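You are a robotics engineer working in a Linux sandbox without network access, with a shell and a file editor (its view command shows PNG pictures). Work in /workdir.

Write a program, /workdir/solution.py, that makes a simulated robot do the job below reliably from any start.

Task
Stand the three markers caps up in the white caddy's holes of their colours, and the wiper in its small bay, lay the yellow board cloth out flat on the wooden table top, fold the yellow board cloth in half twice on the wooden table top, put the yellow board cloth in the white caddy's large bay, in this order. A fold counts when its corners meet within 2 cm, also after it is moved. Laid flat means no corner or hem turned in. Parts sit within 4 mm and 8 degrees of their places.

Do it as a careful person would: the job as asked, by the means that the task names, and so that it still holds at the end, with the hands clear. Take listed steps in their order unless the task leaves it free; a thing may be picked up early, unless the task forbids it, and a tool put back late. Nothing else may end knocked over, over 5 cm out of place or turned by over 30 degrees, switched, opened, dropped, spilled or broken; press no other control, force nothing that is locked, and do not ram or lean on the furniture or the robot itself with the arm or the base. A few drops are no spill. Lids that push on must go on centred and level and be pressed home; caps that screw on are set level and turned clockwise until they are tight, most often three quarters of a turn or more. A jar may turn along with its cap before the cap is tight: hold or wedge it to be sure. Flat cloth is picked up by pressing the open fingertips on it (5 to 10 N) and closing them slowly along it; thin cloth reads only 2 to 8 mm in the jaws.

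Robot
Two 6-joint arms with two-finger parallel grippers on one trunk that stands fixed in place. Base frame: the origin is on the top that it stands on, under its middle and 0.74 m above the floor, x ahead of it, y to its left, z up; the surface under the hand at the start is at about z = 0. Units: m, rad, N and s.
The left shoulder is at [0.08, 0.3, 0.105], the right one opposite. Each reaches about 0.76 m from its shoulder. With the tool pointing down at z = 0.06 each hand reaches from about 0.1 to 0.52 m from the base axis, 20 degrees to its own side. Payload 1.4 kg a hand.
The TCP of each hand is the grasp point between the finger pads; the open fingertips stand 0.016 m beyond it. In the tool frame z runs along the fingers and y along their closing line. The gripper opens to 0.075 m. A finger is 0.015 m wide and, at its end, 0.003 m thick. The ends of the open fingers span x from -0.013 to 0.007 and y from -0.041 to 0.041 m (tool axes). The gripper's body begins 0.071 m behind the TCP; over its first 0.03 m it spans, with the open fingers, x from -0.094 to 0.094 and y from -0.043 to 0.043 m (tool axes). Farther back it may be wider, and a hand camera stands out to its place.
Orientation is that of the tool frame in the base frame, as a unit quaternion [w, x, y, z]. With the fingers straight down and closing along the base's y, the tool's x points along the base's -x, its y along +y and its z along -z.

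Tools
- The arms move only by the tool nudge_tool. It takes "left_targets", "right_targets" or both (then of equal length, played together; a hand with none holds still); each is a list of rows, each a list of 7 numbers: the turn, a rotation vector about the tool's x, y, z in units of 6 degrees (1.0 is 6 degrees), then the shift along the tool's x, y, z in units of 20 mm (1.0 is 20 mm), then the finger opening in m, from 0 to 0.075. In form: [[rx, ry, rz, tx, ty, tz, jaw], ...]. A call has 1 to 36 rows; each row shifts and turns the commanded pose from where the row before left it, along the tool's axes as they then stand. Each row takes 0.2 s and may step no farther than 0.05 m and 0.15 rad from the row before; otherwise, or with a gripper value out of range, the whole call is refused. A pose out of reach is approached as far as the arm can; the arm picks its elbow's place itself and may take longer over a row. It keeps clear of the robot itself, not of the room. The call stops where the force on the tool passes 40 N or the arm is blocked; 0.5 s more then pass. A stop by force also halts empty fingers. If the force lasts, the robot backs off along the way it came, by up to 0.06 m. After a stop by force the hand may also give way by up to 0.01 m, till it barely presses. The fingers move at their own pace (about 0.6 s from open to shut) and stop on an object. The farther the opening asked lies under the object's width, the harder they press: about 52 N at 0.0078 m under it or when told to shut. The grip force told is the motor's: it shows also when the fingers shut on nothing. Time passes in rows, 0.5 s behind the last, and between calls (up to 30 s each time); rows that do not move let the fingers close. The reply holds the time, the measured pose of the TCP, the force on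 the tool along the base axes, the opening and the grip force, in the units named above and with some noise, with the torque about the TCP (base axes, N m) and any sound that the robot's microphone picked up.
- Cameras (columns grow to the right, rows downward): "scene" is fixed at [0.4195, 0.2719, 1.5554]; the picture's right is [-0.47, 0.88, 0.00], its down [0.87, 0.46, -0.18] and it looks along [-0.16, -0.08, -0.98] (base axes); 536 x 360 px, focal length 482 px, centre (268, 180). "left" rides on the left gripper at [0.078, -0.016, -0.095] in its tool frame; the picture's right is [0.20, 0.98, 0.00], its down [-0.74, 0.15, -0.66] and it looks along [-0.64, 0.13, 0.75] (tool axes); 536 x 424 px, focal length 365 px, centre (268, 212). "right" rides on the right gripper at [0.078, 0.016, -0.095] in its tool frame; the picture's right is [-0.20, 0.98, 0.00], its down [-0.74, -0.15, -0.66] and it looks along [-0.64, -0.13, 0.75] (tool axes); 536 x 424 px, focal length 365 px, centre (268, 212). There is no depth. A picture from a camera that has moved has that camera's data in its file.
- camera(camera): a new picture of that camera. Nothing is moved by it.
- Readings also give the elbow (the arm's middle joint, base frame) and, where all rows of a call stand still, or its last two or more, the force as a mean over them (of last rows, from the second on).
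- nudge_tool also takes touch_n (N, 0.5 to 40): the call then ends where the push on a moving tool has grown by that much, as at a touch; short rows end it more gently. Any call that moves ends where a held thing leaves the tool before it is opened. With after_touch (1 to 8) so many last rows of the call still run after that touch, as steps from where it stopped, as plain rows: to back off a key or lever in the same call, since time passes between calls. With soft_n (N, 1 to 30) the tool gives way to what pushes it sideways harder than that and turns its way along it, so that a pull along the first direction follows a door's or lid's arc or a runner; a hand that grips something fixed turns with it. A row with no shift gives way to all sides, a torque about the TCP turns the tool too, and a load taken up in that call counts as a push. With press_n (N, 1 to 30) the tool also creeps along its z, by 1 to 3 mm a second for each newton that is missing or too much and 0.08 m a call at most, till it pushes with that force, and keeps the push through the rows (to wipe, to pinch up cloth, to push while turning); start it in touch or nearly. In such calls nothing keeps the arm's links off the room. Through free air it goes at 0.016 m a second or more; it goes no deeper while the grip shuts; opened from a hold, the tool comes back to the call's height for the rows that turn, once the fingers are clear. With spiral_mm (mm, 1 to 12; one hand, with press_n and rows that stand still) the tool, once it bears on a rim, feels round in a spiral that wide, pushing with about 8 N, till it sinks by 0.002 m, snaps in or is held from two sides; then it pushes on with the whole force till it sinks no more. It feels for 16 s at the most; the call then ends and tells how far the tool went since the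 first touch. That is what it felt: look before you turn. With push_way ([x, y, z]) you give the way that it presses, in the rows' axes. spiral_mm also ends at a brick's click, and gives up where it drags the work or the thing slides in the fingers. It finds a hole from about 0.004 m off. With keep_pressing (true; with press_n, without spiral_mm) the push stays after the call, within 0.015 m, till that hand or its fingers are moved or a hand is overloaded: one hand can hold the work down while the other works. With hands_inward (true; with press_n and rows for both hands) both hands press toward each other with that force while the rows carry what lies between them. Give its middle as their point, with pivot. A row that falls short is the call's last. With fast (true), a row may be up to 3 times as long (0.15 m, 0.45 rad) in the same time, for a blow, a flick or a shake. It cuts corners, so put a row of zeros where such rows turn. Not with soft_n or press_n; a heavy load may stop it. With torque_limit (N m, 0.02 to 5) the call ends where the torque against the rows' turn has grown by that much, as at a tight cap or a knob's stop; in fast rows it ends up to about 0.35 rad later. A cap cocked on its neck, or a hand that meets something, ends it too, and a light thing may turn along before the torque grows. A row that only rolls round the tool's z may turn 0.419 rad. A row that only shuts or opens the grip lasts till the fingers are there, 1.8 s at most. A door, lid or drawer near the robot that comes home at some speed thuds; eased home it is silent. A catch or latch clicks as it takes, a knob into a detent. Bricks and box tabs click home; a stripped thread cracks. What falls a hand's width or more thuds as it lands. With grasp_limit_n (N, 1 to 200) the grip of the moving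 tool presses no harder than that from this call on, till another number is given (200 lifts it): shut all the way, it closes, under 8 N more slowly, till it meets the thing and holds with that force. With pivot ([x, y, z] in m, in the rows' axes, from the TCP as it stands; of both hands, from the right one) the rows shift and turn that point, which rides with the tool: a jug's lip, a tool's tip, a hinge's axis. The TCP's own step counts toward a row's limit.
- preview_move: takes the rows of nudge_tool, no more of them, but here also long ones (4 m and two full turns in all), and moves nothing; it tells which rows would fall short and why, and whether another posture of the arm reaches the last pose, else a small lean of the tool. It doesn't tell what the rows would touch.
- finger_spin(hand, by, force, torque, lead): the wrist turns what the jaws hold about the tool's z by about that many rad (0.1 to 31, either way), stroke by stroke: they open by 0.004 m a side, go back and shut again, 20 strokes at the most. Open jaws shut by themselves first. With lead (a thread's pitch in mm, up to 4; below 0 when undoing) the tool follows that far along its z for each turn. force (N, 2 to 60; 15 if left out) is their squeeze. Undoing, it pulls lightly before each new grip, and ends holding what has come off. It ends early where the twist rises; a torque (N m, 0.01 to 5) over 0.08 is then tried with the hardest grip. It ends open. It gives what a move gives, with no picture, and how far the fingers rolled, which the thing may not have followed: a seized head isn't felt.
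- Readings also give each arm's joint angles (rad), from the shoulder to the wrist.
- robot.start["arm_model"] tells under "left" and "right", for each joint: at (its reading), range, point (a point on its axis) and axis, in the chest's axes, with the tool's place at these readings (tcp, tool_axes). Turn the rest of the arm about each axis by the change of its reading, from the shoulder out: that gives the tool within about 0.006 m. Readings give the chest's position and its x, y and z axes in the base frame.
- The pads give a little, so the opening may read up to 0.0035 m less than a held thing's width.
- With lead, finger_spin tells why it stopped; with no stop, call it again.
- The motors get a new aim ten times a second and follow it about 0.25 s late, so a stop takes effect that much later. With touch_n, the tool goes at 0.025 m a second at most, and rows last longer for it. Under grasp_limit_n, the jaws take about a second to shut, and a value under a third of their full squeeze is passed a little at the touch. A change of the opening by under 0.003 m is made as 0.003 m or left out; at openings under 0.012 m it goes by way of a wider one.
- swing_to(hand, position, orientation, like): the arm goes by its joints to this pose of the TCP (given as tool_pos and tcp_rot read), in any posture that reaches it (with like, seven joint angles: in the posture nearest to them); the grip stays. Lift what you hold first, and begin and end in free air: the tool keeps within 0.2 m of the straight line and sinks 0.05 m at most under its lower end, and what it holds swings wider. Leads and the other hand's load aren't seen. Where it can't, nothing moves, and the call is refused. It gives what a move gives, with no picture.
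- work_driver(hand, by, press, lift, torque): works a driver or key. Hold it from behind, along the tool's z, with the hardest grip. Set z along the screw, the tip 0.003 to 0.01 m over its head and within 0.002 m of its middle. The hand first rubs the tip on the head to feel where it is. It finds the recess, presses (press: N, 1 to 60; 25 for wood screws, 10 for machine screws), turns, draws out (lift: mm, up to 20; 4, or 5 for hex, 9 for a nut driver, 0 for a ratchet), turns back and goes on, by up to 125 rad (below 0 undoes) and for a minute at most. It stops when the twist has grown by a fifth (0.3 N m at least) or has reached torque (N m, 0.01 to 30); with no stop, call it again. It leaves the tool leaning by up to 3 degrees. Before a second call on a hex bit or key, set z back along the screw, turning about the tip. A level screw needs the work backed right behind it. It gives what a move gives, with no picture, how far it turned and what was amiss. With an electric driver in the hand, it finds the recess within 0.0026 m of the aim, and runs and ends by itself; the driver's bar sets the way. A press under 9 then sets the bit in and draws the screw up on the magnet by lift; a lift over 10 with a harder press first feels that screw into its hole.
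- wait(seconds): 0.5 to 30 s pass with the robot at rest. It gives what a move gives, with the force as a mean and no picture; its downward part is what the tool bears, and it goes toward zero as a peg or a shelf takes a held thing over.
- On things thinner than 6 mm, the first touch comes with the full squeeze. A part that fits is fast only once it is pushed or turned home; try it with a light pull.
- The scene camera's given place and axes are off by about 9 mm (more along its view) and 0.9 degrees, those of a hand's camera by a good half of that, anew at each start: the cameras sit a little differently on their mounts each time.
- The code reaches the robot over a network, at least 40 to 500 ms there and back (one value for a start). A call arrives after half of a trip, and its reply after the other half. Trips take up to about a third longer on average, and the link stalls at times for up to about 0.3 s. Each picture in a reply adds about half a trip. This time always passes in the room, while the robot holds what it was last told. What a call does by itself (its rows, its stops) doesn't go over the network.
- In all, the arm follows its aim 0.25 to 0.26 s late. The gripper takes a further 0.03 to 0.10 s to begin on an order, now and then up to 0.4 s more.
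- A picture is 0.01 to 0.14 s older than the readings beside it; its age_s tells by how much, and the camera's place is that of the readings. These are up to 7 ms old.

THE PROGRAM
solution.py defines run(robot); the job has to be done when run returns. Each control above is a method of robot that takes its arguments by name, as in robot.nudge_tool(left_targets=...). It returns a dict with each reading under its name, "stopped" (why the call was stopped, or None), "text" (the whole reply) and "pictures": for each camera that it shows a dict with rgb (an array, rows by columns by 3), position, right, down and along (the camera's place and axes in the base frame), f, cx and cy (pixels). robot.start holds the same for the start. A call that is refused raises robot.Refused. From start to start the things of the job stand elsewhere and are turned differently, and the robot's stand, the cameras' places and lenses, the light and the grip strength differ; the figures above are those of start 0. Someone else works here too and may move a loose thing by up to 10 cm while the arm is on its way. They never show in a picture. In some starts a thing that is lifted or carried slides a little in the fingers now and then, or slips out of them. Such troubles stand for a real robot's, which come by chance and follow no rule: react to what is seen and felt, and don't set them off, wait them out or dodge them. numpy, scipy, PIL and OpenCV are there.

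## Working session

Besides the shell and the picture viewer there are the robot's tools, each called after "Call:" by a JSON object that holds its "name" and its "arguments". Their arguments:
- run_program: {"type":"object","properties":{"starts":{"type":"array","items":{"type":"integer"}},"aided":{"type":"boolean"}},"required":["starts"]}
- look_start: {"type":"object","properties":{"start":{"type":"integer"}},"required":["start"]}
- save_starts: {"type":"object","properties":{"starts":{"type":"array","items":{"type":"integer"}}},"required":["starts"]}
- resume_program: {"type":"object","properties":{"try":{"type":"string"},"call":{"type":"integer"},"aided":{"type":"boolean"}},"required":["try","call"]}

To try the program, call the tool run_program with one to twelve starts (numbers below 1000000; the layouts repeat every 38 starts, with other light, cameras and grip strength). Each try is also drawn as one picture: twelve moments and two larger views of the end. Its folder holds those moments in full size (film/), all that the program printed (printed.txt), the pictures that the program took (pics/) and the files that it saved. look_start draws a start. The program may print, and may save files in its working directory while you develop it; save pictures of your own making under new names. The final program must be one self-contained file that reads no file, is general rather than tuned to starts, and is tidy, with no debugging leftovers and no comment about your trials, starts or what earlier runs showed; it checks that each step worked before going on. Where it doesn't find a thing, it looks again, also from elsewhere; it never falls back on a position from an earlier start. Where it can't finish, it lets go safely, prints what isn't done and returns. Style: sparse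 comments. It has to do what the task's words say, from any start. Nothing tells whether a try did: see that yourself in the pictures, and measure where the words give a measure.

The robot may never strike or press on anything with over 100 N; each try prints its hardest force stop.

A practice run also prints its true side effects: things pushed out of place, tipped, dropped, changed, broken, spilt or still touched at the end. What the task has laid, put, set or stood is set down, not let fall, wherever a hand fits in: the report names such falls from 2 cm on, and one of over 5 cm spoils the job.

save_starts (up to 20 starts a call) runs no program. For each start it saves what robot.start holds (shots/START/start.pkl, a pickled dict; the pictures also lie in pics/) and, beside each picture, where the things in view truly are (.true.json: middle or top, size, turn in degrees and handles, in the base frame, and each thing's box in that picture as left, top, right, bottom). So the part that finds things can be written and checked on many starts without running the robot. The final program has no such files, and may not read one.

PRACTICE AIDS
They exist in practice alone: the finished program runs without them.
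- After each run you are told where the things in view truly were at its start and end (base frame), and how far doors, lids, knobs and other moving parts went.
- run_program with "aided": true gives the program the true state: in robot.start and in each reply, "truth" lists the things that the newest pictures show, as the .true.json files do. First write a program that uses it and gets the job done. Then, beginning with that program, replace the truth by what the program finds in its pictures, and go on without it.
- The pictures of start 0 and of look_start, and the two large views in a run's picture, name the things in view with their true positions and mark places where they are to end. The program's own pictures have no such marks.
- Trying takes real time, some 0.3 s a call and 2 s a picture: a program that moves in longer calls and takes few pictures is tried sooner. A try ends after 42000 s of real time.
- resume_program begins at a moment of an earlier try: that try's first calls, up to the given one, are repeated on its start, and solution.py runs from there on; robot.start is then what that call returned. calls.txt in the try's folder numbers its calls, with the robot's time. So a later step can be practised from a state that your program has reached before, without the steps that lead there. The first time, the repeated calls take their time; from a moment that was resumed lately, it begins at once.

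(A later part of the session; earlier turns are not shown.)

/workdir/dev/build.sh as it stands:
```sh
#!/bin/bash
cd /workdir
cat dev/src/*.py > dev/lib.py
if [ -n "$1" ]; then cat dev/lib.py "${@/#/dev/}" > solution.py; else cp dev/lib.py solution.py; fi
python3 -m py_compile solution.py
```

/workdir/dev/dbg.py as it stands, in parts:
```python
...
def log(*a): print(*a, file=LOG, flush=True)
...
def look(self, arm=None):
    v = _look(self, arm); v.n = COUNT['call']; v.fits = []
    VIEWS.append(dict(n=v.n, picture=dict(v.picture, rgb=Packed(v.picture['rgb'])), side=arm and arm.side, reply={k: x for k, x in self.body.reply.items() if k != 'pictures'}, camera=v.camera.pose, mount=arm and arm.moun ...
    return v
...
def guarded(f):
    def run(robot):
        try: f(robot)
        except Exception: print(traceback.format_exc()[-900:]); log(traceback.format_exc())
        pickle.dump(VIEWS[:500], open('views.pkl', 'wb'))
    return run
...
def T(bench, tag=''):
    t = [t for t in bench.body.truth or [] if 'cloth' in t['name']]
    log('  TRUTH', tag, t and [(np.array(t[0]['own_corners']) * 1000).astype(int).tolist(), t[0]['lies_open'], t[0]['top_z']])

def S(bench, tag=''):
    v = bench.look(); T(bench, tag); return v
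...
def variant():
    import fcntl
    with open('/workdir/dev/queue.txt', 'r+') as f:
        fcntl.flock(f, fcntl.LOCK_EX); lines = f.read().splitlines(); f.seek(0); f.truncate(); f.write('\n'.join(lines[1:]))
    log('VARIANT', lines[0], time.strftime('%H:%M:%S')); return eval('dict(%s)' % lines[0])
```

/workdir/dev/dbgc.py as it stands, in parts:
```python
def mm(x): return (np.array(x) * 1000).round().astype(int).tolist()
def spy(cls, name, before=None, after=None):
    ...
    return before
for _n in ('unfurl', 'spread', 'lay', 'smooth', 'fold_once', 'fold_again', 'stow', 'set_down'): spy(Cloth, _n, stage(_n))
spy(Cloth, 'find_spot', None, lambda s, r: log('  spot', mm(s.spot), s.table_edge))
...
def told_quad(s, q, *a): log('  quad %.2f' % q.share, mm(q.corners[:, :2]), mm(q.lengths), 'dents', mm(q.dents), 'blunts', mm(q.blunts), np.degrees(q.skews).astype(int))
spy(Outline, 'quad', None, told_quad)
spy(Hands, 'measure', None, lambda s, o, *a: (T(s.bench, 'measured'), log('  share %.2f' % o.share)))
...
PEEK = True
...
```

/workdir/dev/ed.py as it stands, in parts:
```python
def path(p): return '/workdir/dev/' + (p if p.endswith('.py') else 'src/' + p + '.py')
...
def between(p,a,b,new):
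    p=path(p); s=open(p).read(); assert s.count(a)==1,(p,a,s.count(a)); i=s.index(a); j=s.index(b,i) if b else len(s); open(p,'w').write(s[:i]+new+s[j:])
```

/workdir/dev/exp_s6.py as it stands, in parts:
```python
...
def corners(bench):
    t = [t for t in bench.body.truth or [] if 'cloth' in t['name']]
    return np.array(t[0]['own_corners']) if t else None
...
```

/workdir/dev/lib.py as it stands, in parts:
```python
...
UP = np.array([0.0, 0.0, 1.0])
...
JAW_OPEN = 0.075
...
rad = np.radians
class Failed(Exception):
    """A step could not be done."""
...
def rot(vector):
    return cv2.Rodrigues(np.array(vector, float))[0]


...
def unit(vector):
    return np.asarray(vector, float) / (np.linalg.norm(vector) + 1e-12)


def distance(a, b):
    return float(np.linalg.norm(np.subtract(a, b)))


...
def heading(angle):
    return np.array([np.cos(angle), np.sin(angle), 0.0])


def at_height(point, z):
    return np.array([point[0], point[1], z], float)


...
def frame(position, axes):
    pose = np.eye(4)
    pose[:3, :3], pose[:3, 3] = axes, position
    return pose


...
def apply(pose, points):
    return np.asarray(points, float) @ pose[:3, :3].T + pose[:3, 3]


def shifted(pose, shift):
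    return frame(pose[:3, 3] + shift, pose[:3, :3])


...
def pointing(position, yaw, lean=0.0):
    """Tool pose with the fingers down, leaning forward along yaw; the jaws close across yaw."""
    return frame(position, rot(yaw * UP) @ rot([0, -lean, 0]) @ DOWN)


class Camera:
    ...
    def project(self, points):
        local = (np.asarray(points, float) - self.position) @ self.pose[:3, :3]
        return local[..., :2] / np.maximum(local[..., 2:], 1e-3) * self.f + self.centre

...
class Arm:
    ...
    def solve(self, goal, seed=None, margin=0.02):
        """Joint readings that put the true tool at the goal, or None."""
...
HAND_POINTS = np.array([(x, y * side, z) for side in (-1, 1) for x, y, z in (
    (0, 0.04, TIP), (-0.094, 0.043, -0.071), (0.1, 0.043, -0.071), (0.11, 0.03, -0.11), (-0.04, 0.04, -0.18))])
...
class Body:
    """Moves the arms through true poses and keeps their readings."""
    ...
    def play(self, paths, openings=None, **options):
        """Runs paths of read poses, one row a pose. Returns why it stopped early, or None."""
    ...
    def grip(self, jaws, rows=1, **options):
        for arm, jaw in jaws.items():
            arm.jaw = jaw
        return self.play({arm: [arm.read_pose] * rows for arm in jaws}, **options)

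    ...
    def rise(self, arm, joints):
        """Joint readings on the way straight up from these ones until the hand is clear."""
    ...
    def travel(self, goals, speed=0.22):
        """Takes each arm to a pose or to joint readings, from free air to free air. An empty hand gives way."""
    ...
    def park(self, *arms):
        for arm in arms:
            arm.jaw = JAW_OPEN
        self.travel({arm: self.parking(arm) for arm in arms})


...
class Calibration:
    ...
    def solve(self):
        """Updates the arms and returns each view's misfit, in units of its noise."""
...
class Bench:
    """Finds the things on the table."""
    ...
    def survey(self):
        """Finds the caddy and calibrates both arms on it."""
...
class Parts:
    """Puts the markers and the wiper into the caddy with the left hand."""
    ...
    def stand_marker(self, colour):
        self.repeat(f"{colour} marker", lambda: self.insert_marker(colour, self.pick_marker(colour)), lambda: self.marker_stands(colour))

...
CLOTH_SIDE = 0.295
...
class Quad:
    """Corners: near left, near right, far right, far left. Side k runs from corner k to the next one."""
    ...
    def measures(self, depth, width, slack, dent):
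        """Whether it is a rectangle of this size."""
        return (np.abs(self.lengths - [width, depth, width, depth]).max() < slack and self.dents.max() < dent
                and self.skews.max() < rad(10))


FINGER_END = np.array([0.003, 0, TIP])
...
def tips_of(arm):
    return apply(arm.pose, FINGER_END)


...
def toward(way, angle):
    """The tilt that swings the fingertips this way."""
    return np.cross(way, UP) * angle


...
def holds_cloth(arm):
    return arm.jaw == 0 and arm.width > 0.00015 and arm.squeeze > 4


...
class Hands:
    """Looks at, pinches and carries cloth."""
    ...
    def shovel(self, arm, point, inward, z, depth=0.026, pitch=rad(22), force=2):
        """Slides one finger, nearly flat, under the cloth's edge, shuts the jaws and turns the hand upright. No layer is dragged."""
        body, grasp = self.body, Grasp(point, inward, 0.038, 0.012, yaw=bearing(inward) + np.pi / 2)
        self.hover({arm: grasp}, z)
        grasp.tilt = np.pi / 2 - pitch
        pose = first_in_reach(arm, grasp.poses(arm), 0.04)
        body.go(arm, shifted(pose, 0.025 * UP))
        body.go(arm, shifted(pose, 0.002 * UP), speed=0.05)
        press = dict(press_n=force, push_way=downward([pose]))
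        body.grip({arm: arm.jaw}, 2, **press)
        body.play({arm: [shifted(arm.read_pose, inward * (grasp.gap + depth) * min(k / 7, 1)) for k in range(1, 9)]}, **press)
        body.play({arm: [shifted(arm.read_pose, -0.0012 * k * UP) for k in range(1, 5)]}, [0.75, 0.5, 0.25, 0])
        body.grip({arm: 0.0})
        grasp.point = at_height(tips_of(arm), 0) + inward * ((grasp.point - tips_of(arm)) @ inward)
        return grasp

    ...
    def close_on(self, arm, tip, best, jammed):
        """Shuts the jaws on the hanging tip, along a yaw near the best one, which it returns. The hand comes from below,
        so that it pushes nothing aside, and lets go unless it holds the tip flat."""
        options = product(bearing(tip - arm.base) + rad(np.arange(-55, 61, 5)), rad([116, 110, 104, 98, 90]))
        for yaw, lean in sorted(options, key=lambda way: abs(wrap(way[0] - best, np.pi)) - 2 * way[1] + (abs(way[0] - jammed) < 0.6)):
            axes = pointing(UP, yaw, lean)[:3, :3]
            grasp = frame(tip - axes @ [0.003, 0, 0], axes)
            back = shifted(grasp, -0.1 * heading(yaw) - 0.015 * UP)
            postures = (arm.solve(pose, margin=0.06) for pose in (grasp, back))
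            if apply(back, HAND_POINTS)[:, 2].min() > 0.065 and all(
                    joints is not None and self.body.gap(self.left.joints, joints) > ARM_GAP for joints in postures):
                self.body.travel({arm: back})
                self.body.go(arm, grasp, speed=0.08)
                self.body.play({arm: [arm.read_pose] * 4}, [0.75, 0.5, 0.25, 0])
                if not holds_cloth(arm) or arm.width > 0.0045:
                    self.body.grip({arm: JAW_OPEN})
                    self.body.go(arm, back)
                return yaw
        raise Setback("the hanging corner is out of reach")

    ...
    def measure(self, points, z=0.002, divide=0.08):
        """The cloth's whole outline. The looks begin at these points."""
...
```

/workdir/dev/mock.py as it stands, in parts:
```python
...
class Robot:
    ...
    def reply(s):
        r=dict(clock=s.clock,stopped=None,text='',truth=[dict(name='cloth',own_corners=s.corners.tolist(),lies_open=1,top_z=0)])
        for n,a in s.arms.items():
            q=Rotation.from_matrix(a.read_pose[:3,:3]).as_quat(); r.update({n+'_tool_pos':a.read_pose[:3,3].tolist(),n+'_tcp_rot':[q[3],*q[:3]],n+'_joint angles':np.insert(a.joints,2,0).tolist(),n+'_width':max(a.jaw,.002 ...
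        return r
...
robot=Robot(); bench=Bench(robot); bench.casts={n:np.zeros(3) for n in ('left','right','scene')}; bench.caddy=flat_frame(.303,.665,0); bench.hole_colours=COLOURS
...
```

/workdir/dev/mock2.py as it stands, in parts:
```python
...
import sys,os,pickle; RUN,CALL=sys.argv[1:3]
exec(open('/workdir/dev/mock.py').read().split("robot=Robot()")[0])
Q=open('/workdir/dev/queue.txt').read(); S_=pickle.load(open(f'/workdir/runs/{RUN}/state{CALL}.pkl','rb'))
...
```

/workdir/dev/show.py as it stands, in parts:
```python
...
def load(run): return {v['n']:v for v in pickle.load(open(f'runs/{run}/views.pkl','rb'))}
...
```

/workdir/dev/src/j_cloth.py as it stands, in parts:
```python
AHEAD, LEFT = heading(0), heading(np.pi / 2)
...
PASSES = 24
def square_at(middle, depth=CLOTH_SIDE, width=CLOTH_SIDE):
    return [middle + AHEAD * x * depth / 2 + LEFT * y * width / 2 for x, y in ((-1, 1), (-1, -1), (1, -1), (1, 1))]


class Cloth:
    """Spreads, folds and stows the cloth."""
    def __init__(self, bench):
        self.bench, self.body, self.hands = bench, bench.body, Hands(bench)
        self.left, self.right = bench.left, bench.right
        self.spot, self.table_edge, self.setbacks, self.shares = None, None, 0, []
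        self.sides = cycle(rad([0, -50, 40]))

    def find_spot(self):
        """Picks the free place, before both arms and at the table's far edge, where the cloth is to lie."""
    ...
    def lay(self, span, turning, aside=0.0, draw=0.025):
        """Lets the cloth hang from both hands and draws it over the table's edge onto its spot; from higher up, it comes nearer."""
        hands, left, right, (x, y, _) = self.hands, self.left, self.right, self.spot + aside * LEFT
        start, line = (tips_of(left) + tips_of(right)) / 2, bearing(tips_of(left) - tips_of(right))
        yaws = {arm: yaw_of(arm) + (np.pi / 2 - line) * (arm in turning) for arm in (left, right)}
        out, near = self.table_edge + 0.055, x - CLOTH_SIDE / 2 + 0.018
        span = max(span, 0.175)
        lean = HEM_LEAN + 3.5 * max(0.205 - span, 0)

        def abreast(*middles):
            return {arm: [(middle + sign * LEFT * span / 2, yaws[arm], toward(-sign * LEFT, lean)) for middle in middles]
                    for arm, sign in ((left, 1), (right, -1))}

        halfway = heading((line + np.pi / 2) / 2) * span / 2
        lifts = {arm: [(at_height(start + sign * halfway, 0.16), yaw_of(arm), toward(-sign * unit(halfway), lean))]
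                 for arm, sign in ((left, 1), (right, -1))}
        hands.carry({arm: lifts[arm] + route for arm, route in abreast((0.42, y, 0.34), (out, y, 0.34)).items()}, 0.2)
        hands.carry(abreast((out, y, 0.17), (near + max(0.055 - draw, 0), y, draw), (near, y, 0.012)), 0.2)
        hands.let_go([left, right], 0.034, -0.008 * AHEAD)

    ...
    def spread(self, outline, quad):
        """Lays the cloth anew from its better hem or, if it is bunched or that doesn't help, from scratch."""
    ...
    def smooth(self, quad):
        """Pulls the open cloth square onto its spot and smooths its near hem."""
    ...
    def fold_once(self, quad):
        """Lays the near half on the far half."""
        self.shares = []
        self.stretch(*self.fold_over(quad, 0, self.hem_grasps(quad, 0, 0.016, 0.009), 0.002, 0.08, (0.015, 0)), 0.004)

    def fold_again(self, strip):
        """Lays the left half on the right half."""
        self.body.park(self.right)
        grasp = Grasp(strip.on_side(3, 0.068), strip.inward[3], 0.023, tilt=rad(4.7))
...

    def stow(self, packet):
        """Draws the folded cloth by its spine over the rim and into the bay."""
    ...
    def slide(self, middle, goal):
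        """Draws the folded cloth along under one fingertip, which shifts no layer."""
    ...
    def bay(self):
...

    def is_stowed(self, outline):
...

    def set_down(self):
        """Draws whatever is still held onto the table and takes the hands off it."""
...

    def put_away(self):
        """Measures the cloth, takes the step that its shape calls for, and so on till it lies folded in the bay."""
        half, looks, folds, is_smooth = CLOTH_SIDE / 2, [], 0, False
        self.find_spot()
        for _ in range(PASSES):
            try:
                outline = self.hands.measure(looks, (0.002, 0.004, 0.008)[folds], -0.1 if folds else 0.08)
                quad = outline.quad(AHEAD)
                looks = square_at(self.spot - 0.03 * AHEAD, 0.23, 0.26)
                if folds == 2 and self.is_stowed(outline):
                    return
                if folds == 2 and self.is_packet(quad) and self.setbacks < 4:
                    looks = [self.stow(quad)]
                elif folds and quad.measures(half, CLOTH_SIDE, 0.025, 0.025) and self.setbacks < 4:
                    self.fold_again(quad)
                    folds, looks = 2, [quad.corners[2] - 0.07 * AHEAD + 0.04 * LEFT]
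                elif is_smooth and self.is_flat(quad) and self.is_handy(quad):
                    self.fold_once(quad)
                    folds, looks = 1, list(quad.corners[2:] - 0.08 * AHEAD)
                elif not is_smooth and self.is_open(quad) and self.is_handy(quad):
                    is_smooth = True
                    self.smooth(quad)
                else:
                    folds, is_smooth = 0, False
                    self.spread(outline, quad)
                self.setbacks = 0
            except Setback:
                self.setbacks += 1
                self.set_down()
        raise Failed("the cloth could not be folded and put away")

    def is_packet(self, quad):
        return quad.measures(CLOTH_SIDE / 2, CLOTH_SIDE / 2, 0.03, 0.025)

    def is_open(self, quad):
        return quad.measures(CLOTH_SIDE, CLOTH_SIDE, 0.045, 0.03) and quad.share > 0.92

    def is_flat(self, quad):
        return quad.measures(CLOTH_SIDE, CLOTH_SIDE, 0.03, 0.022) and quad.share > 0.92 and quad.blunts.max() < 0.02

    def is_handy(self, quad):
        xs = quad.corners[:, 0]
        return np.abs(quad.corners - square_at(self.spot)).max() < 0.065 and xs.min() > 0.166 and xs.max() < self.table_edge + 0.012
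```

```bash
cd /workdir && cat > /tmp/e2.py <<'EOF'
import sys; sys.path.insert(0,'/workdir/dev'); from ed import *
J='j_cloth'; H='i_hands'
sub(H,"body.play({arm: [arm.read_pose] * 4}, [0.75, 0.5, 0.25, 0])\n            body.grip({arm: 0.0})","body.play({arm: [shifted(arm.read_pose, -0.0012 * k * UP) for k in range(1, 5)]}, [0.75, 0.5, 0.25, 0])\n            body.grip({arm: 0.0})")
between(J,'    def put_away(','    def is_handy(','''    def put_away(self):
        """Measures the cloth, takes the step that its shape calls for, and so on till it lies folded in the bay."""
        looks, folds, is_smooth = [], 0, False
        self.find_spot()
        for _ in range(PASSES):
            try:
                outline = self.hands.measure(looks, (0.002, 0.004, 0.008)[folds], -0.1 if folds else 0.08)
                quad, middle = outline.quad(AHEAD), outline.points.mean(0)
                looks = square_at(self.spot - 0.03 * AHEAD, 0.23, 0.26)
                if folds == 2 and self.is_stowed(outline):
                    return
                if folds == 2 and middle[1] > 0.23:
                    looks = [self.bay() if distance(middle, self.bay()) < 0.12 else self.spot + 0.05 * AHEAD]
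                    self.slide(middle, looks[0])
                elif folds == 2 and self.is_packet(quad) and self.setbacks < 4:
                    looks = [self.bay()]
                    self.stow(quad)
                elif folds and self.is_strip(quad) and self.setbacks < 4:
                    self.fold_again(quad)
                    folds, looks = 2, [quad.corners[2] - 0.07 * AHEAD + 0.04 * LEFT]
                elif is_smooth and self.is_flat(quad) and self.is_handy(quad):
                    self.fold_once(quad)
                    folds, looks = 1, list(quad.corners[2:] - 0.08 * AHEAD)
                elif not is_smooth and self.is_open(quad) and self.is_handy(quad):
                    is_smooth = True
                    self.smooth(quad)
                else:
                    folds, is_smooth = 0, False
                    self.spread(outline, quad)
                self.setbacks = 0
            except Setback:
                self.setbacks += 1
                self.set_down()
        raise Failed("the cloth could not be folded and put away")

    def is_packet(self, quad):
        return quad.measures(CLOTH_SIDE / 2, CLOTH_SIDE / 2, 0.03, 0.025)

    def is_strip(self, quad):
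        return quad.measures(CLOTH_SIDE / 2, CLOTH_SIDE, 0.025, 0.025)

    def is_open(self, quad):
        return quad.measures(CLOTH_SIDE, CLOTH_SIDE, 0.045, 0.03) and quad.share > 0.92

    def is_flat(self, quad):
        """The demands ease a little with each time that the cloth has been laid."""
        ease = 1 + 0.12 * max(self.lays - 5, 0)
        return (quad.measures(CLOTH_SIDE - 0.003, CLOTH_SIDE - 0.003, 0.014 * ease, 0.011 * ease) and quad.share > 0.92
                and quad.blunts.max() < 0.014 * ease and quad.skews.max() < rad(3.8) * ease)

''')
sub(J,"self.spot, self.table_edge, self.setbacks, self.shares = None, None, 0, []","self.spot, self.table_edge, self.setbacks, self.lays, self.shares = None, None, 0, 0, []")
sub(J,"        span = max(span, 0.175)\n","        span, self.lays = max(span, 0.175), self.lays + 1\n")
EOF
python3 /tmp/e2.py; dev/build.sh; cat dev/t69.py | head -40; python3 dev/t69.py 061 062 2>&1 | cut -c1-200 | head -50
```

```text
# quad just before fold_once vs truth + result
import re,glob,sys,numpy as np
for d in sorted(sum([glob.glob(f'runs/{r}_start*') for r in sys.argv[1].split(',')],[])):
    L=open(d+'/log.txt').read().splitlines(); q=None; row=None; nth=0; order=None; last=None
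    for l in L:
        if l.startswith('  quad') and not row: q=l
        if l.startswith('== '):
            if row: print(row); row=None
            if l.startswith('== fold_once'):
                nth+=1; m=re.match(r'  quad (\S+) \[\[.*\]\] (\[.*?\]) dents (\[.*?\]) blunts (\[.*?\]) (.*)',q)
                row='%s/%d %s len%s d%2d b%2d sk%d'%(d[5:8]+'s'+d.split('start')[1],nth,m[1],np.array(eval(m[2])),max(eval(m[3])),max(eval(m[4])),max(map(int,m[5].strip('[]').split())))
                C=np.array(last[0]); o=np.argsort(C[:,0]); order=sorted(o[:2],key=lambda k:-C[k,1])+sorted(o[2:],key=lambda k:C[k,1]); P=C[order]
                row+=' | true %s z%s top%2d'%(np.linalg.norm(P-np.roll(P,-1,0),axis=1).astype(int),P[:,2],last[2]*1000)
        m=re.match(r'\s*TRUTH ([\w ]+?) (\[.*)',l)
        if m and eval(m[2]):
            t=eval(m[2]); C=np.array(t[0])
            if not row: last=t
            if row and m[1]=='measured' and '->' not in row: NL,NR,FR,FL=C[order]; row+=' -> L%s R%s'%(NL-FL,NR-FR)
        if row and l.startswith('  quad') and 'len2' not in row:
            m=re.match(r'  quad (\S+) \[\[.*\]\] (\[.*?\]) dents (\[.*?\])',l); row+=' len2%s'%np.array(eval(m[2])); q=l
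        if row and '!!' in l: row+=l[:20]
    if row: print(row)
061s70/1 0.99 len[292 279 291 296] d14 b 5 sk2 | true [294 293 291 294] z[10  1 -5  1] top10 -> L[-2 -1  2] R[-5  5 10] len2[303 144 287 146]
061s71/1 0.98 len[292 293 292 292] d 5 b 8 sk0 | true [292 295 290 293] z[11  1  1  1] top12 -> L[ 3 -6  1] R[-7 10  3] len2[304 144 292 143]
061s72/1 0.97 len[282 286 288 295] d 7 b 9 sk3 | true [279 291 296 297] z[1 1 1 1] top13 -> L[-7  1  1] R[3 9 1] len2[301 145 296 146]
061s74/1 0.99 len[294 291 293 287] d 7 b 5 sk1 | true [292 295 293 294] z[1 1 1 1] top 9 -> L[ 2 -2  5] R[-5 13 21] len2[299 150 293 146]
061s75/1 0.99 len[297 290 292 292] d 7 b 4 sk1 | true [294 293 294 294] z[2 1 1 1] top 7 -> L[-6 -2 10] R[-2 10  2] len2[303 145 291 143]
061s76/1 0.95 len[279 287 290 284] d 7 b 8 sk2 | true [284 288 295 283] z[21  1  1  1] top21 -> L[ 2 -3  0] R[-3  0  4] len2[296 145 292 142]
061s77/1 1.00 len[296 287 284 300] d14 b 3 sk2 | true [293 292 279 290] z[ 5  3  1 26] top26  !! put_away time
061s79/1 1.00 len[294 285 293 289] d10 b 7 sk1 | true [293 297 293 289] z[16  1  1  3] top16 -> L[ 6 -7  0] R[-4  0  3] len2[300 141 294 139]
061s80/1 0.97 len[286 288 293 284] d 8 b 9 sk2 | true [288 296 292 284] z[25  4  1  1] top25 -> L[ 1 -2  2] R[-7  0  2] len2[300 141 290 142]
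061s80/2 0.97 len[292 267 286 286] d17 b11 sk4 | true [286 280 293 289] z[ 1 20  1  4] top20 -> L[1 4 5] R[22 14  0] len2[304 137 297 147]
061s81/1 1.00 len[300 291 295 291] d 3 b 3 sk1 | true [293 298 293 290] z[7 1 1 1] top 9 -> L[ 4 -9  3] R[-20  -3   2] len2[298 146 296 145]
```

```bash
cd /workdir && cat > dev/t71.py <<'EOF'
import sys,pickle,time,numpy as np; sys.path.insert(0,'/workdir/dev'); from lib import *
START=pickle.load(open('/workdir/runs/058_start47/start.pkl','rb'))
class R: start=START
body=Body(R)
def peer(arm, point, frm, elev, dist=0.16):
    eye = point + dist*(heading(frm)*np.cos(elev)+UP*np.sin(elev)); best=[]
    for dy,lean,out in sorted(product(range(-30,31,10),range(-20,61,10),range(-10,41,10)),key=lambda o:abs(o[0])+abs(o[2])+.5*abs(o[1]-(58-np.degrees(elev)))):
        axes=rot(toward(unit(at_height(eye,0)-arm.base),rad(out)))@pointing(UP,frm+np.pi+rad(dy),rad(lean))[:3,:3]
        pose=frame(eye-axes@arm.mount[:3,3],axes); u,v=Camera(pose@arm.mount,START['pictures'][arm.side]).project(point)
        if not(90<u<446 and 45<v<115) or apply(pose,HAND_POINTS)[:,2].min()<0.03: continue
        q=arm.solve(pose,margin=.05)
        if q is not None:
            try: body.rise(arm,q); ok='ok'
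            except Setback: ok='norise'
            return dy,lean,out,int(u),int(v),ok,np.round(pose[:3,3],2)
for arm,p,fs in ((body.right,[.46,-.02,.005],(-110,-90,-70,-45,-30,-15)),(body.left,[.46,-.02,.005],(0,20,45,-90,-120)),(body.left,[.46,.275,.005],(110,90,70,55,45,30)),(body.left,[.435,.605,.01],(-100,-90,-70,-45,-20)),(body.left,[.4,.05,.005],(-120,-90,0,20,45)),(body.right,[.4,.05,.005],(-90,-60,-45,-30,-15))):
    for f in fs:
        print(arm.side,p,f,*[(e,peer(arm,np.array(p),rad(f),rad(e)) and peer(arm,np.array(p),rad(f),rad(e))[:6]) for e in (25,35,45,60)])
EOF
time python3 dev/t71.py
```

```text
right [0.46, -0.02, 0.005] -110 (25, (0, 40, 0, 299, 103, 'ok')) (35, (0, 30, 0, 299, 103, 'ok')) (45, (0, 20, 0, 299, 103, 'ok')) (60, (20, 0, 10, 285, 94, 'ok'))
right [0.46, -0.02, 0.005] -90 (25, (0, 40, 0, 299, 103, 'ok')) (35, (0, 30, 0, 299, 103, 'ok')) (45, (0, 20, 0, 299, 103, 'ok')) (60, (0, 0, 20, 412, 60, 'ok'))
right [0.46, -0.02, 0.005] -70 (25, (0, 40, 0, 299, 103, 'ok')) (35, (0, 30, 0, 299, 103, 'ok')) (45, (0, 20, 10, 347, 95, 'ok')) (60, (0, 10, 10, 354, 51, 'ok'))
right [0.46, -0.02, 0.005] -45 (25, (-10, 50, 20, 411, 75, 'ok')) (35, (0, 40, 20, 362, 88, 'ok')) (45, (-10, 20, 10, 398, 106, 'ok')) (60, (0, 10, 10, 353, 83, 'ok'))
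right [0.46, -0.02, 0.005] -30 (25, None) (35, None) (45, (-10, 30, 20, 433, 89, 'ok')) (60, (0, 10, 10, 348, 99, 'ok'))
right [0.46, -0.02, 0.005] -15 (25, None) (35, None) (45, None) (60, None)
left [0.46, -0.02, 0.005] 0 (25, None) (35, None) (45, None) (60, None)
left [0.46, -0.02, 0.005] 20 (25, None) (35, None) (45, None) (60, (10, 20, 20, 95, 48, 'ok'))
left [0.46, -0.02, 0.005] 45 (25, (10, 50, 20, 120, 64, 'ok')) (35, (0, 40, 20, 168, 78, 'ok')) (45, (0, 30, 20, 148, 71, 'ok')) (60, (-10, 10, 10, 216, 90, 'ok'))
left [0.46, -0.02, 0.005] -90 (25, None) (35, None) (45, None) (60, (-20, 20, 20, 407, 104, 'ok'))
left [0.46, -0.02, 0.005] -120 (25, (-20, 50, 10, 394, 82, 'ok')) (35, (-20, 40, 10, 395, 75, 'ok')) (45, (0, 30, 10, 283, 69, 'ok')) (60, (0, 10, 10, 289, 102, 'ok'))
left [0.46, 0.275, 0.005] 110 (25, (0, 40, 0, 233, 102, 'ok')) (35, (0, 30, 0, 233, 102, 'ok')) (45, (0, 20, 0, 233, 102, 'ok')) (60, (0, 10, 0, 239, 67, 'ok'))
left [0.46, 0.275, 0.005] 90 (25, (0, 40, 0, 233, 102, 'ok')) (35, (0, 30, 0, 233, 102, 'ok')) (45, (0, 20, 0, 233, 102, 'ok')) (60, (0, 10, 0, 239, 67, 'ok'))
left [0.46, 0.275, 0.005] 70 (25, (20, 40, 0, 104, 67, 'ok')) (35, (10, 30, 0, 178, 89, 'ok')) (45, (0, 20, 0, 233, 102, 'ok')) (60, (0, 10, 0, 239, 67, 'ok'))
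left [0.46, 0.275, 0.005] 55 (25, None) (35, None) (45, (10, 20, 0, 186, 90, 'ok')) (60, (10, 10, 0, 205, 57, 'ok'))
left [0.46, 0.275, 0.005] 45 (25, None) (35, None) (45, None) (60, (10, 0, -10, 249, 93, 'ok'))
left [0.46, 0.275, 0.005] 30 (25, None) (35, None) (45, None) (60, (30, 0, 0, 131, 94, 'ok'))
left [0.435, 0.605, 0.01] -100 (25, (0, 40, 0, 233, 102, 'ok')) (35, (0, 30, 0, 233, 102, 'ok')) (45, (0, 20, 0, 233, 102, 'ok')) (60, (0, 10, 0, 239, 67, 'ok'))
left [0.435, 0.605, 0.01] -90 (25, (0, 40, 0, 233, 102, 'ok')) (35, (0, 30, 0, 233, 102, 'ok')) (45, (0, 20, 0, 233, 102, 'ok')) (60, (0, 10, 0, 239, 67, 'ok'))
left [0.435, 0.605, 0.01] -70 (25, (0, 40, 0, 233, 102, 'ok')) (35, (0, 30, 0, 233, 102, 'ok')) (45, (0, 20, 0, 233, 102, 'ok')) (60, (0, 10, 0, 239, 67, 'ok'))
left [0.435, 0.605, 0.01] -45 (25, (-10, 50, 10, 328, 75, 'ok')) (35, (0, 40, 10, 275, 66, 'ok')) (45, (0, 30, 10, 284, 66, 'ok')) (60, (0, 10, 0, 239, 67, 'ok'))
left [0.435, 0.605, 0.01] -20 (25, None) (35, None) (45, (-20, 40, 20, 428, 76, 'ok')) (60, (-10, 20, 10, 330, 50, 'ok'))
left [0.4, 0.05, 0.005] -120 (25, (-10, 40, 0, 293, 112, 'ok')) (35, (0, 30, 0, 233, 102, 'ok')) (45, (0, 20, 0, 233, 102, 'ok')) (60, (0, 10, 0, 239, 67, 'ok'))
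left [0.4, 0.05, 0.005] -90 (25, None) (35, None) (45, (-20, 20, 0, 327, 109, 'ok')) (60, (-10, 10, 0, 273, 72, 'ok'))
left [0.4, 0.05, 0.005] 0 (25, None) (35, None) (45, None) (60, (30, 0, 0, 131, 94, 'ok'))
left [0.4, 0.05, 0.005] 20 (25, None) (35, None) (45, None) (60, (10, 10, 0, 205, 57, 'ok'))
left [0.4, 0.05, 0.005] 45 (25, (20, 40, 0, 104, 67, 'ok')) (35, (10, 30, 0, 178, 89, 'ok')) (45, (0, 20, 0, 233, 102, 'ok')) (60, (0, 10, 0, 239, 67, 'ok'))
right [0.4, 0.05, 0.005] -90 (25, (0, 40, 0, 299, 103, 'ok')) (35, (0, 30, 0, 299, 103, 'ok')) (45, (0, 20, 0, 299, 103, 'ok')) (60, (10, 0, 10, 318, 98, 'ok'))
right [0.4, 0.05, 0.005] -60 (25, (0, 40, 0, 299, 103, 'ok')) (35, (0, 30, 0, 299, 103, 'ok')) (45, (0, 20, 10, 347, 94, 'ok')) (60, (0, 10, 10, 354, 50, 'ok'))
right [0.4, 0.05, 0.005] -45 (25, (-10, 40, 10, 392, 103, 'ok')) (35, (-10, 30, 10, 397, 98, 'ok')) (45, (0, 20, 10, 347, 112, 'ok')) (60, (0, 10, 10, 355, 70, 'ok'))
right [0.4, 0.05, 0.005] -30 (25, None) (35, (-10, 40, 20, 427, 76, 'ok')) (45, (0, 30, 20, 379, 90, 'ok')) (60, (0, 10, 10, 352, 88, 'ok'))
right [0.4, 0.05, 0.005] -15 (25, None) (35, None) (45, (-10, 30, 20, 430, 96, 'ok')) (60, (-10, 10, 10, 386, 85, 'ok'))
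real	0m6.056s
user	0m6.177s
sys	0m0.064s
```

```bash
cd /workdir && python3 dev/t69.py 062 | cut -c1-190; python3 dev/t70.py 061,062 2>&1 | cut -c1-190 | head -30
```

```text
062s82/1 0.99 len[277 287 287 295] d15 b14 sk3 | true [288 290 291 297] z[ 1 17  1  1] top17 -> L[-9 -5  4] R[-18  -5   0] len2[310 144 285 146]
062s82/2 0.98 len[286 277 286 276] d15 b18 sk5 | true [280 290 284 279] z[21  7  1  7] top21 -> L[-43   3  20] R[-39  14   4] len2[301 127 291 145]
062s84/1 0.99 len[299 294 287 293] d 5 b 5 sk2 | true [295 295 292 296] z[1 4 1 1] top10 -> L[-2  0  2] R[-2  2  3] len2[299 147 297 145]
062s85/1 0.98 len[294 284 289 295] d 6 b 5 sk2 | true [296 289 290 295] z[5 1 2 1] top 7 -> L[ 5 -3  4] R[-5 -4  1] len2[299 140 299 145]
062s85/2 0.99 len[289 291 292 287] d 9 b 4 sk2 | true [290 297 294 288] z[1 5 2 1] top11 -> L[-11   2   9] R[-4  6 10] len2[298 146 298 143]
062s85/3 0.99 len[274 279 291 297] d15 b 9 sk5 | true [284 286 294 295] z[ 1 21  1  2] top21 -> L[-5  4  2] R[8 9 0] len2[301 150 288 147]
062s86/1 0.97 len[290 287 288 296] d 6 b13 sk2 | true [293 295 288 294] z[9 1 1 1] top 9 -> L[-1  4  1] R[-4  4  9] len2[300 145 297 145]
062s86/2 0.98 len[291 289 292 293] d 6 b 4 sk1 | true [291 294 289 291] z[5 1 1 6] top 6 -> L[ 1 -2  1] R[0 7 6] len2[302 147 293 152]
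062s86/3 0.98 len[292 292 289 294] d 5 b 5 sk2 | true [294 296 288 293] z[3 3 7 9] top 9 -> L[ 1 -2  0] R[-1  6  1] len2[298 147 294 149]
062s87/1 0.98 len[278 286 282 290] d13 b11 sk4 | true [268 285 279 284] z[ 1  1  1 22] top22 -> L[ 32 -19  -8] R[-13  13  19] len2[301 145 265 150]
062s87/2 0.98 len[274 282 285 288] d18 b15 sk6 | true [274 286 286 285] z[1 1 1 9] top15 -> L[ 37 -42 -12] R[-21  -7  19] len2[304 134 295 110]
062s87/3 0.97 len[279 271 292 282] d17 b17 sk7 | true [281 282 281 270] z[ 1 23  1 11] top23 -> L[ 7  6 19] R[26 16  0] len2[293 146 278 144]
062s88/1 0.99 len[293 294 290 297] d 5 b 4 sk0 | true [294 295 291 295] z[1 1 1 1] top 6 -> L[1 1 4] R[0 7 6] len2[301 139 296 144]
062s88/2 0.98 len[291 295 288 298] d 6 b 5 sk0 | true [293 295 289 293] z[2 2 1 8] top11 -> L[-2 -5  2] R[-11   1   5] len2[305 145 291 145]
062s89/1 0.98 len[290 296 285 287] d 8 b 4 sk1 | true [291 295 286 294] z[2 1 1 5] top 9 -> L[ 81 -17  -5] R[ 12 -22   0] len2[295 135 293 180]
062s90/1 0.97 len[278 274 291 291] d14 b15 sk7 | true [267 268 293 292] z[6 1 1 1] top12 -> L[-30 -11   7] R[-52  -9   3] len2[302 132 291 130]
062s90/2 0.96 len[287 290 285 288] d10 b10 sk4 | true [285 294 284 282] z[22  3  2  3] top22 -> L[-25 -39  -1] R[11 12 -2] len2[300 127 291 145]
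062s91/1 0.98 len[289 288 288 293] d 9 b 3 sk1 | true [293 294 290 294] z[1 3 1 1] top 7 -> L[ -1 -12   2] R[-1  4  7] len2[298 148 289 143]
062s91/2 0.98 len[293 289 283 289] d 9 b 5 sk1 | true [295 293 290 294] z[1 2 1 7] top 8 -> L[ 4 -2  3] R[23 18 -1] len2[302 149 274 149]
062s93/1 0.97 len[282 292 294 272] d20 b15 sk8 | true [273 296 290 273] z[31  6  1  1] top31 -> L[0 2 2] R[2 6 3] len2[296 146 290 147]
062s93/2 0.96 len[288 273 296 297] d15 b 4 sk4 | true [290 275 293 297] z[3 2 1 6] top14 -> L[-2  0  2] R[-4 -1  3] len2[301 128 296 143]
062s93/3 0.97 len[289 291 292 289] d 5 b 4 sk0 | true [291 297 290 290] z[2 3 2 1] top 8 -> L[-4  4  0] R[-2  2  6] len2[297 145 296 141]
062s93/4 0.97 len[292 281 288 281] d12 b14 sk3 | true [291 287 284 289] z[ 2 15  6  1] top15  !! put_away the cl
061s70  381  L  -2  -1  2 R  -5   5 10 w2.1 c0.00 -> NR  -4   2 10 NL   2   6 16 FL   2  16 15 max  22 xy  16 q0.23 [146 147 137 144] d7
061s71  317  L   3  -6  1 R  -7  10  3 w2.0 c0.00 -> NR  -8   2  2 NL   2   2 15 FL   3  13 16 max  20 xy  15 q0.26 [148 159 149 160] d9
061s72  444  L  -7   1  1 R   3   9  1 w2.1 c0.05 put_away time
061s74  487  L   2  -2  5 R  -5  13 21 w2.4 c0.00 -> NR   1   4  3 NL  14   1  4 FL  10  13 13 max  20 xy  16 q0.26 [131 159 143 158] d15
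061s75  382  L  -6  -2 10 R  -2  10  2 w1.8 c0.00 -> NR  -4   4  2 NL  -6  -5  1 FL  -1   9  6 max  15 xy  14 q0.25 [147 144 147 153] d3
061s76  333  L   2  -3  0 R  -3   0  4 w1.8 c0.00 -> NR  -3   0  3 NL   5  14  9 FL   4  18 10 max  20 xy  19 q0.25 [145 144 144 156] d6
061s79  343  L   6  -7  0 R  -4   0  3 w1.8 c0.15 fold_over a layer was left beh -> NR  -4   2  3 NL -55 244  9 FL   2 258 14 max 258 xy 258 q0.44 [291 145 264 109] d31
061s80  293  L   1  -2  2 R  -7   0  2 w2.0 c0.00 -> NR  -7  -1  2 NL   1   8 17 FL  -2  15 15 max  21 xy  16 q0.25 [151 154 142 159] d8
061s80  532  L   1   4  5 R  22  14  0 w2.0 c0.00 -> NR  19   6  0 NL   8   4  4 FL  12  13 11 max  20 xy  19 q0.24 [147 148 140 154] d7
061s81  320  L   4  -9  3 R -20  -3  2 w2.2 c0.00 -> NR -16  -2  1 NL   0   0  2 FL   2   8  8 max  21 xy  20 q0.25 [149 150 142 157] d7
062s82  583  L  -9  -5  4 R -18  -5  0 w2.1 c0.00 -> NR -16  -5  1 NL  -1 -25  2 FL  -1  -7  6 max  25 xy  25 q0.27 [162 127 152 161] d14
062s82  915  L -43   3 20 R -39  14  4 w2.1 c0.00 -> NR -33  19  3 NL -62 -17 -1 FL  48 106-37 max 168 xy 165 q0.26 [121 126 182 149] d31
062s84  364  L  -2   0  2 R  -2   2  3 w3.1 c0.00 -> NR  -1   9  2 NL  -7 -14  0 FL   9   1 20 max  29 xy  23 q0.28 [158 149 141 165] d16
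062s85  353  L   5  -3  4 R  -5  -4  1 w2.0 c0.00 -> NR  -5  -4  2 NL  -6  -7  3 FL  33 150-12 max 162 xy 161 q0.30 [144 142 187 177] d21
062s85  680  L -11   2  9 R  -4   6 10 w3.0 c0.00 -> NR   0  18  3 NL -22 -24 -1 FL -68  71  4 max 105 xy 105 q0.26 [133 120 165 162] d18
062s85  880  L  -5   4  2 R   8   9  0 w2.2 c0.00 -> NR   8   5  0 NL   8 -13  0 FL  11   5 11 max  21 xy  18 q0.26 [133 148 137 158] d18
062s86  306  L  -1   4  1 R  -4   4  9 w1.8 c0.34 fold_over a layer was left beh -> NR  -3   4  8 NL -32 279 12 FL -18 290  6 max 290 xy 290 q0.42 [272 152 282  96] d27
062s86  541  L   1  -2  1 R   0   7  6 w2.5 c0.00 -> NR   1   6  2 NL -12 -26  3 FL  -1   3  5 max  34 xy  34 q0.26 [132 126 174 147] d20
062s86  905  L   1  -2  0 R  -1   6  1 w2.7 c0.00 -> NR  -1   3  2 NL  -4  -5  8 FL   0   5  5 max  11 xy  10 q0.26 [149 137 151 151] d8
062s87  777  L   7   6 19 R  26  16  0 w2.3 c0.00 -> NR  29  11  0 NL  11  -6  0 FL   0  17 11 max  31 xy  31 q0.25 [136 135 150 146] d16
062s88  315  L   1   1  4 R   0   7  6 w2.0 c0.00 -> NR   1   3  2 NL  -1  -2  2 FL   1   6  6 max   9 xy   8 q0.25 [148 149 144 156] d4
062s88  650  L  -2  -5  2 R -11   1  5 w2.3 c0.00 -> NR -13  -3  2 NL  -4  -4  4 FL   0   2  7 max  14 xy  13 q0.25 [154 150 146 148] d4
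062s90  458  L -30 -11  7 R -52  -9  3 w2.0 c0.00 -> NR -51 -14  5 NL -35 -13  7 FL  -9   7 17 max  53 xy  52 q0.23 [152 136 157 140] d10
062s90  938  L -25 -39 -1 R  11  12 -2 w1.7 c0.02 -> NR  13   9 -3 NL -38  22 18 FL  35 146-32 max 153 xy 150 q0.28 [141 131 190 150] d22
062s91  295  L  -1 -12  2 R  -1   4  7 w2.0 c0.00 -> NR  -1   3  2 NL   3  -2  2 FL   3  25  7 max  27 xy  27 q0.25 [143 142 144 156] d10
062s91  643  L   4  -2  3 R  23  18 -1 w2.3 c0.00 -> NR  22  17 -1 NL  20  -2 -1 FL  18  10  5 max  27 xy  27 q0.24 [154 131 140 151] d11
062s93  287  L   0   2  2 R   2   6  3 w2.2 c0.00 -> NR   2   5  2 NL   3   0  9 FL   3   6 13 max  14 xy   6 q0.25 [146 153 145 153] d5
062s93  697  L  -2   0  2 R  -4  -1  3 w1.9 c0.06 -> NR  -5  -1  3 NL -15  21 10 FL  -8 212  0 max 213 xy 213 q0.30 [149 121 211 173] d22
062s93  896  L  -4   4  0 R  -2   2  6 w1.8 c0.03 -> NR  -2   2  5 NL   2   9 13 FL  57 142 -5 max 153 xy 153 q0.31 [139 152 199 161] d33
```

```bash
cd /workdir && cat > dev/exp_s7.py <<'EOF'
import random, os
from itertools import combinations
random.seed(os.urandom(8))
BEGAN = time.time(); CAP = 58 * 60; PASSES = 40
try: VAR = variant()
except Exception: VAR = dict(inset=68)
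PRESSED = {}
_grip = Body.grip
def grip(self, jaws, rows=1, **o):
    r = _grip(self, jaws, rows, **o)
    if 'press_n' in o and min(jaws.values()) > 0: PRESSED.update({a: (a.pose, a.width) for a in jaws})
    return r
Body.grip = grip
_pinch = Hands.pinch
def pinch(self, grasps, poses):
    edges = {a: g.point for a, g in grasps.items()}
    _pinch(self, grasps, poses)
    for a, g in grasps.items():
        P, w = PRESSED[a]; y = P[:3, 1] * np.sign(P[:3, 1] @ g.inward); tips = apply(P, FINGER_END)
        log('SCOOP', dict(kind=KIND[0], arm=a.side[0], n=COUNT['call'], depth=mm(g.jaw - g.gap), gap=mm(g.gap), tilt=round(float(np.degrees(g.tilt)), 1),
            io=round(float(g.inward @ unit(g.point - a.base)), 2), lean=int(np.degrees(np.arcsin(abs(P[2, 0])))), true_tilt=round(float(np.degrees(np.arcsin(y[2]))), 1),
            true_gap=round(float((edges[a] - tips) @ g.inward + w / 2) * 1000, 1), z=round(float(tips[2]) * 1000, 1), w=round(a.width * 1000, 1), held=bool(holds_cloth(a))))
Hands.pinch = pinch
KIND = ['job']; LAST = [None]
for _n in ('unfurl', 'spread', 'smooth', 'fold_once', 'fold_again', 'stow', 'slide', 'set_down'):
    spy(Cloth, _n, lambda s, *a, _n=_n: (KIND.__setitem__(0, _n), LAST.__setitem__(0, None)), lambda s, r, *a, _n=_n: LAST.__setitem__(0, _n))
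def corners(bench):
    t = [t for t in bench.body.truth or [] if 'cloth' in t['name']]
    return np.array(t[0]['own_corners']) if t else None
def peek(hands, arms, tag):
    log('  PEEK', KIND[0], tag, [(a.side[0], hands.bench.look(a).n, mm(tips_of(a))) for a in arms]); T(hands.bench, tag)
spy(Hands, 'pat', None, lambda s, r, places, z: peek(s, list(places)[:1], 'patted'))
spy(Hands, 'stroke', None, lambda s, r, routes: (log('  STROKE', [mm(x) for x in routes.values()]), peek(s, list(routes)[:1], 'stroked')))
spy(Cloth, 'fold_over', None, lambda s, r, *a: peek(s.hands, [s.left], 'before'))
spy(Hands, 'shovel', None, lambda s, r, arm, *a: (log('  SHOVEL w%.1f' % (arm.width * 1000)), peek(s, [arm], 'shovelled')))
spy(Hands, 'let_go', lambda s, arms, *a, **k: peek(s, arms, 'lowered') if KIND[0] == 'stow' else None)
_on_side = Quad.on_side
Quad.on_side = lambda s, k, inset: _on_side(s, k, VAR['inset'] / 1000 if inset == 0.068 else inset)
def peer(hands, arm, point, frm, elev, dist=0.16):
    eye = point + dist * (heading(frm) * np.cos(elev) + UP * np.sin(elev))
    for dy, lean, out in sorted(product(range(-30, 31, 10), range(-20, 61, 10), range(-10, 41, 10)), key=lambda o: abs(o[0]) + abs(o[2]) + .5 * abs(o[1] - (58 - np.degrees(elev)))):
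        axes = rot(toward(unit(at_height(eye, 0) - arm.base), rad(out))) @ pointing(UP, frm + np.pi + rad(dy), rad(lean))[:3, :3]
        pose = frame(eye - axes @ arm.mount[:3, 3], axes); u, v = Camera(pose @ arm.mount, hands.bench.views[0].picture if 0 else dict(f=365, cx=268, cy=212)).project(point)
        if 90 < u < 446 and 45 < v < 115 and apply(pose, HAND_POINTS)[:, 2].min() > 0.03 + 0.015 * (point[1] > 0.5):
            q = arm.solve(pose, margin=.05)
            if q is not None: return q
def closeups(cloth, arm, point, ways, tag):
    hands, body = cloth.hands, cloth.body
    for frm, elev in ways:
        try:
            q = peer(hands, arm, point, rad(frm), rad(elev)); arm.jaw = JAW_OPEN
            if q is None: log('  no closeup', tag, frm, elev); continue
            body.travel({arm: q}); log('  CLOSEUP', tag, arm.side[0], hands.look(arm).n, frm, elev, mm(point)); T(cloth.bench, 'closeup')
        except Setback as e: log('  closeup', e)
    body.park(arm)
_measure = Hands.measure; BAD = [False]
def measure(self, *a):
    cloth = CLOTH[0]; last, LAST[0], KIND[0] = LAST[0], None, 'job'; age = time.time() - BEGAN
    if age > CAP - 360 and last not in ('smooth', 'fold_once', 'fold_again', 'stow', 'slide') or age > CAP + 360: raise Failed('time')
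    o = _measure(self, *a)
    try: extras(self, cloth, last, o)
    except Exception: log(traceback.format_exc())
    return o
Hands.measure = measure
def extras(self, cloth, last, o):
    if last in ('fold_once', 'fold_again', 'stow', 'slide'):
        T(self.bench, 'RESULT ' + last); C = corners(self.bench); q = _quad(o, AHEAD); up = 0.005 * UP
        if C is not None: BAD[0] = max(distance(a, b) for a, b in combinations(C, 2)) > 0.021
        if last == 'fold_once' and cloth.is_strip(q):
            closeups(cloth, cloth.right, q.corners[2] + up, ((-45, 35), (-45, 50)), last)
            closeups(cloth, cloth.left, q.corners[3] + up, ((68, 35), (57, 50)), last)
        if last == 'fold_again' and _is_packet(cloth, q): closeups(cloth, cloth.right, q.corners[2] + up, ((-45, 25), (-45, 37), (-40, 52), (-75, 30)), last)
        if last == 'stow' and q.corners[2, 1] > 0.55: closeups(cloth, cloth.left, q.corners[2] + 2 * up, ((-45, 42), (-45, 58)), last)
_is_packet = Cloth.is_packet
def is_packet(s, q):
    r = _is_packet(s, q); log('  packet', r, 'ORACLE bad' * BAD[0]); return r and not (BAD[0] and time.time() - BEGAN < CAP - 20 * 60)
Cloth.is_packet = is_packet
spy(Cloth, 'is_stowed', None, lambda s, r, o: log('  stowed', r))
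spy(Cloth, 'fold_once', lambda s, *a: S(s.bench, 'FLAT'))
CLOTH = []
spy(Cloth, 'put_away', lambda s, *a: CLOTH.append(s))
run = guarded(run)
EOF
sed -i "s/^spy(Outline, 'quad', None, told_quad)/_quad = Outline.quad; spy(Outline, 'quad', None, told_quad)/; s/'fold_again', 'stow', 'set_down'): spy(Cloth, _n, stage(_n))/'fold_again', 'stow', 'slide', 'set_down'): spy(Cloth, _n, stage(_n))/" dev/dbgc.py
python3 - <<'EOF'
import sys; sys.path.insert(0,'/workdir/dev'); from ed import *
between('k_main','def run(robot):',None,'''def run(robot):
    bench = Bench(robot)
    parts, cloth = Parts(bench), Cloth(bench)
    steps = {"standing the markers in their holes": lambda: [parts.stand_marker(colour) for colour in bench.hole_colours[::-1]],
             "putting the wiper in its bay": parts.stow_wiper,
             "spreading, folding and stowing the cloth": cloth.put_away}
    try:
        bench.survey()
        for name in list(steps):
            steps[name]()
            del steps[name]
    except (Failed, robot.Refused) as error:
        print(f"Stopped: {error}. Not done: {'; '.join(steps)}.")
        with suppress(Failed, robot.Refused):
            (parts.put_back if len(steps) > 1 else cloth.set_down)()
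    with suppress(Failed, robot.Refused):
        bench.body.park(bench.left, bench.right)
''')
EOF
dev/build.sh dbg.py dbgc.py exp_s7.py && : > dev/queue.txt && python3 dev/mock.py 2>&1 | tail -8; grep -n "CLOSEUP\|closeup \|Traceback\|!!\|SHOVEL\|stowed" /tmp/mock/log.txt | grep -v TRUTH | head -30
```

```text
    try: r = f(self, *a, **k)
             ~^^^^^^^^^^^^^^^
  File "/workdir/solution.py", line 2142, in g
    try: r = f(self, *a, **k)
             ~^^^^^^^^^^^^^^^
  File "/workdir/solution.py", line 2005, in put_away
    raise Failed("the cloth could not be folded and put away")
solution.Failed: the cloth could not be folded and put away
122:  CLOSEUP fold_once r 76 -45 35 [480, -36, 5]
126:  CLOSEUP fold_once r 78 -45 50 [480, -36, 5]
131:  CLOSEUP fold_once l 81 68 35 [480, 256, 5]
135:  CLOSEUP fold_once l 83 57 50 [480, 256, 5]
194:  CLOSEUP fold_again r 116 -45 25 [476, -34, 5]
198:  CLOSEUP fold_again r 118 -45 37 [476, -34, 5]
203:  CLOSEUP fold_again r 121 -40 52 [476, -34, 5]
207:  CLOSEUP fold_again r 123 -75 30 [476, -34, 5]
211:  stowed False
230:  !! shovel the finger did not get under the cloth
244:  stowed False
263:  !! shovel the finger did not get under the cloth
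277:  stowed False
296:  !! shovel the finger did not get under the cloth
310:  stowed False
329:  !! shovel the finger did not get under the cloth
333:  !! put_away the cloth could not be folded and put away
```

```bash
cd /workdir && sed -i 's/max(a.jaw,.002)/max(a.jaw,.003)/' dev/mock.py && python3 dev/mock.py 2>&1 | tail -4; grep -n "CLOSEUP stow\|closeup \|Traceback\|!!\|SHOVEL\|stowed" /tmp/mock/log.txt | grep -v TRUTH | head; python3 - <<'EOF'
open('/workdir/dev/queue.txt','w').write('\n'.join('inset=%d'%i for i in [68,52]*6))
EOF
```

```text
fold_once done at 76
fold_again done at 139
stow done at 193
ok 208.29999999999737
211:  stowed False
228:  SHOVEL w3.0
248:  CLOSEUP stow l 148 -45 42 [428, 590, 10]
252:  CLOSEUP stow l 150 -45 58 [428, 590, 10]
256:  stowed True
```

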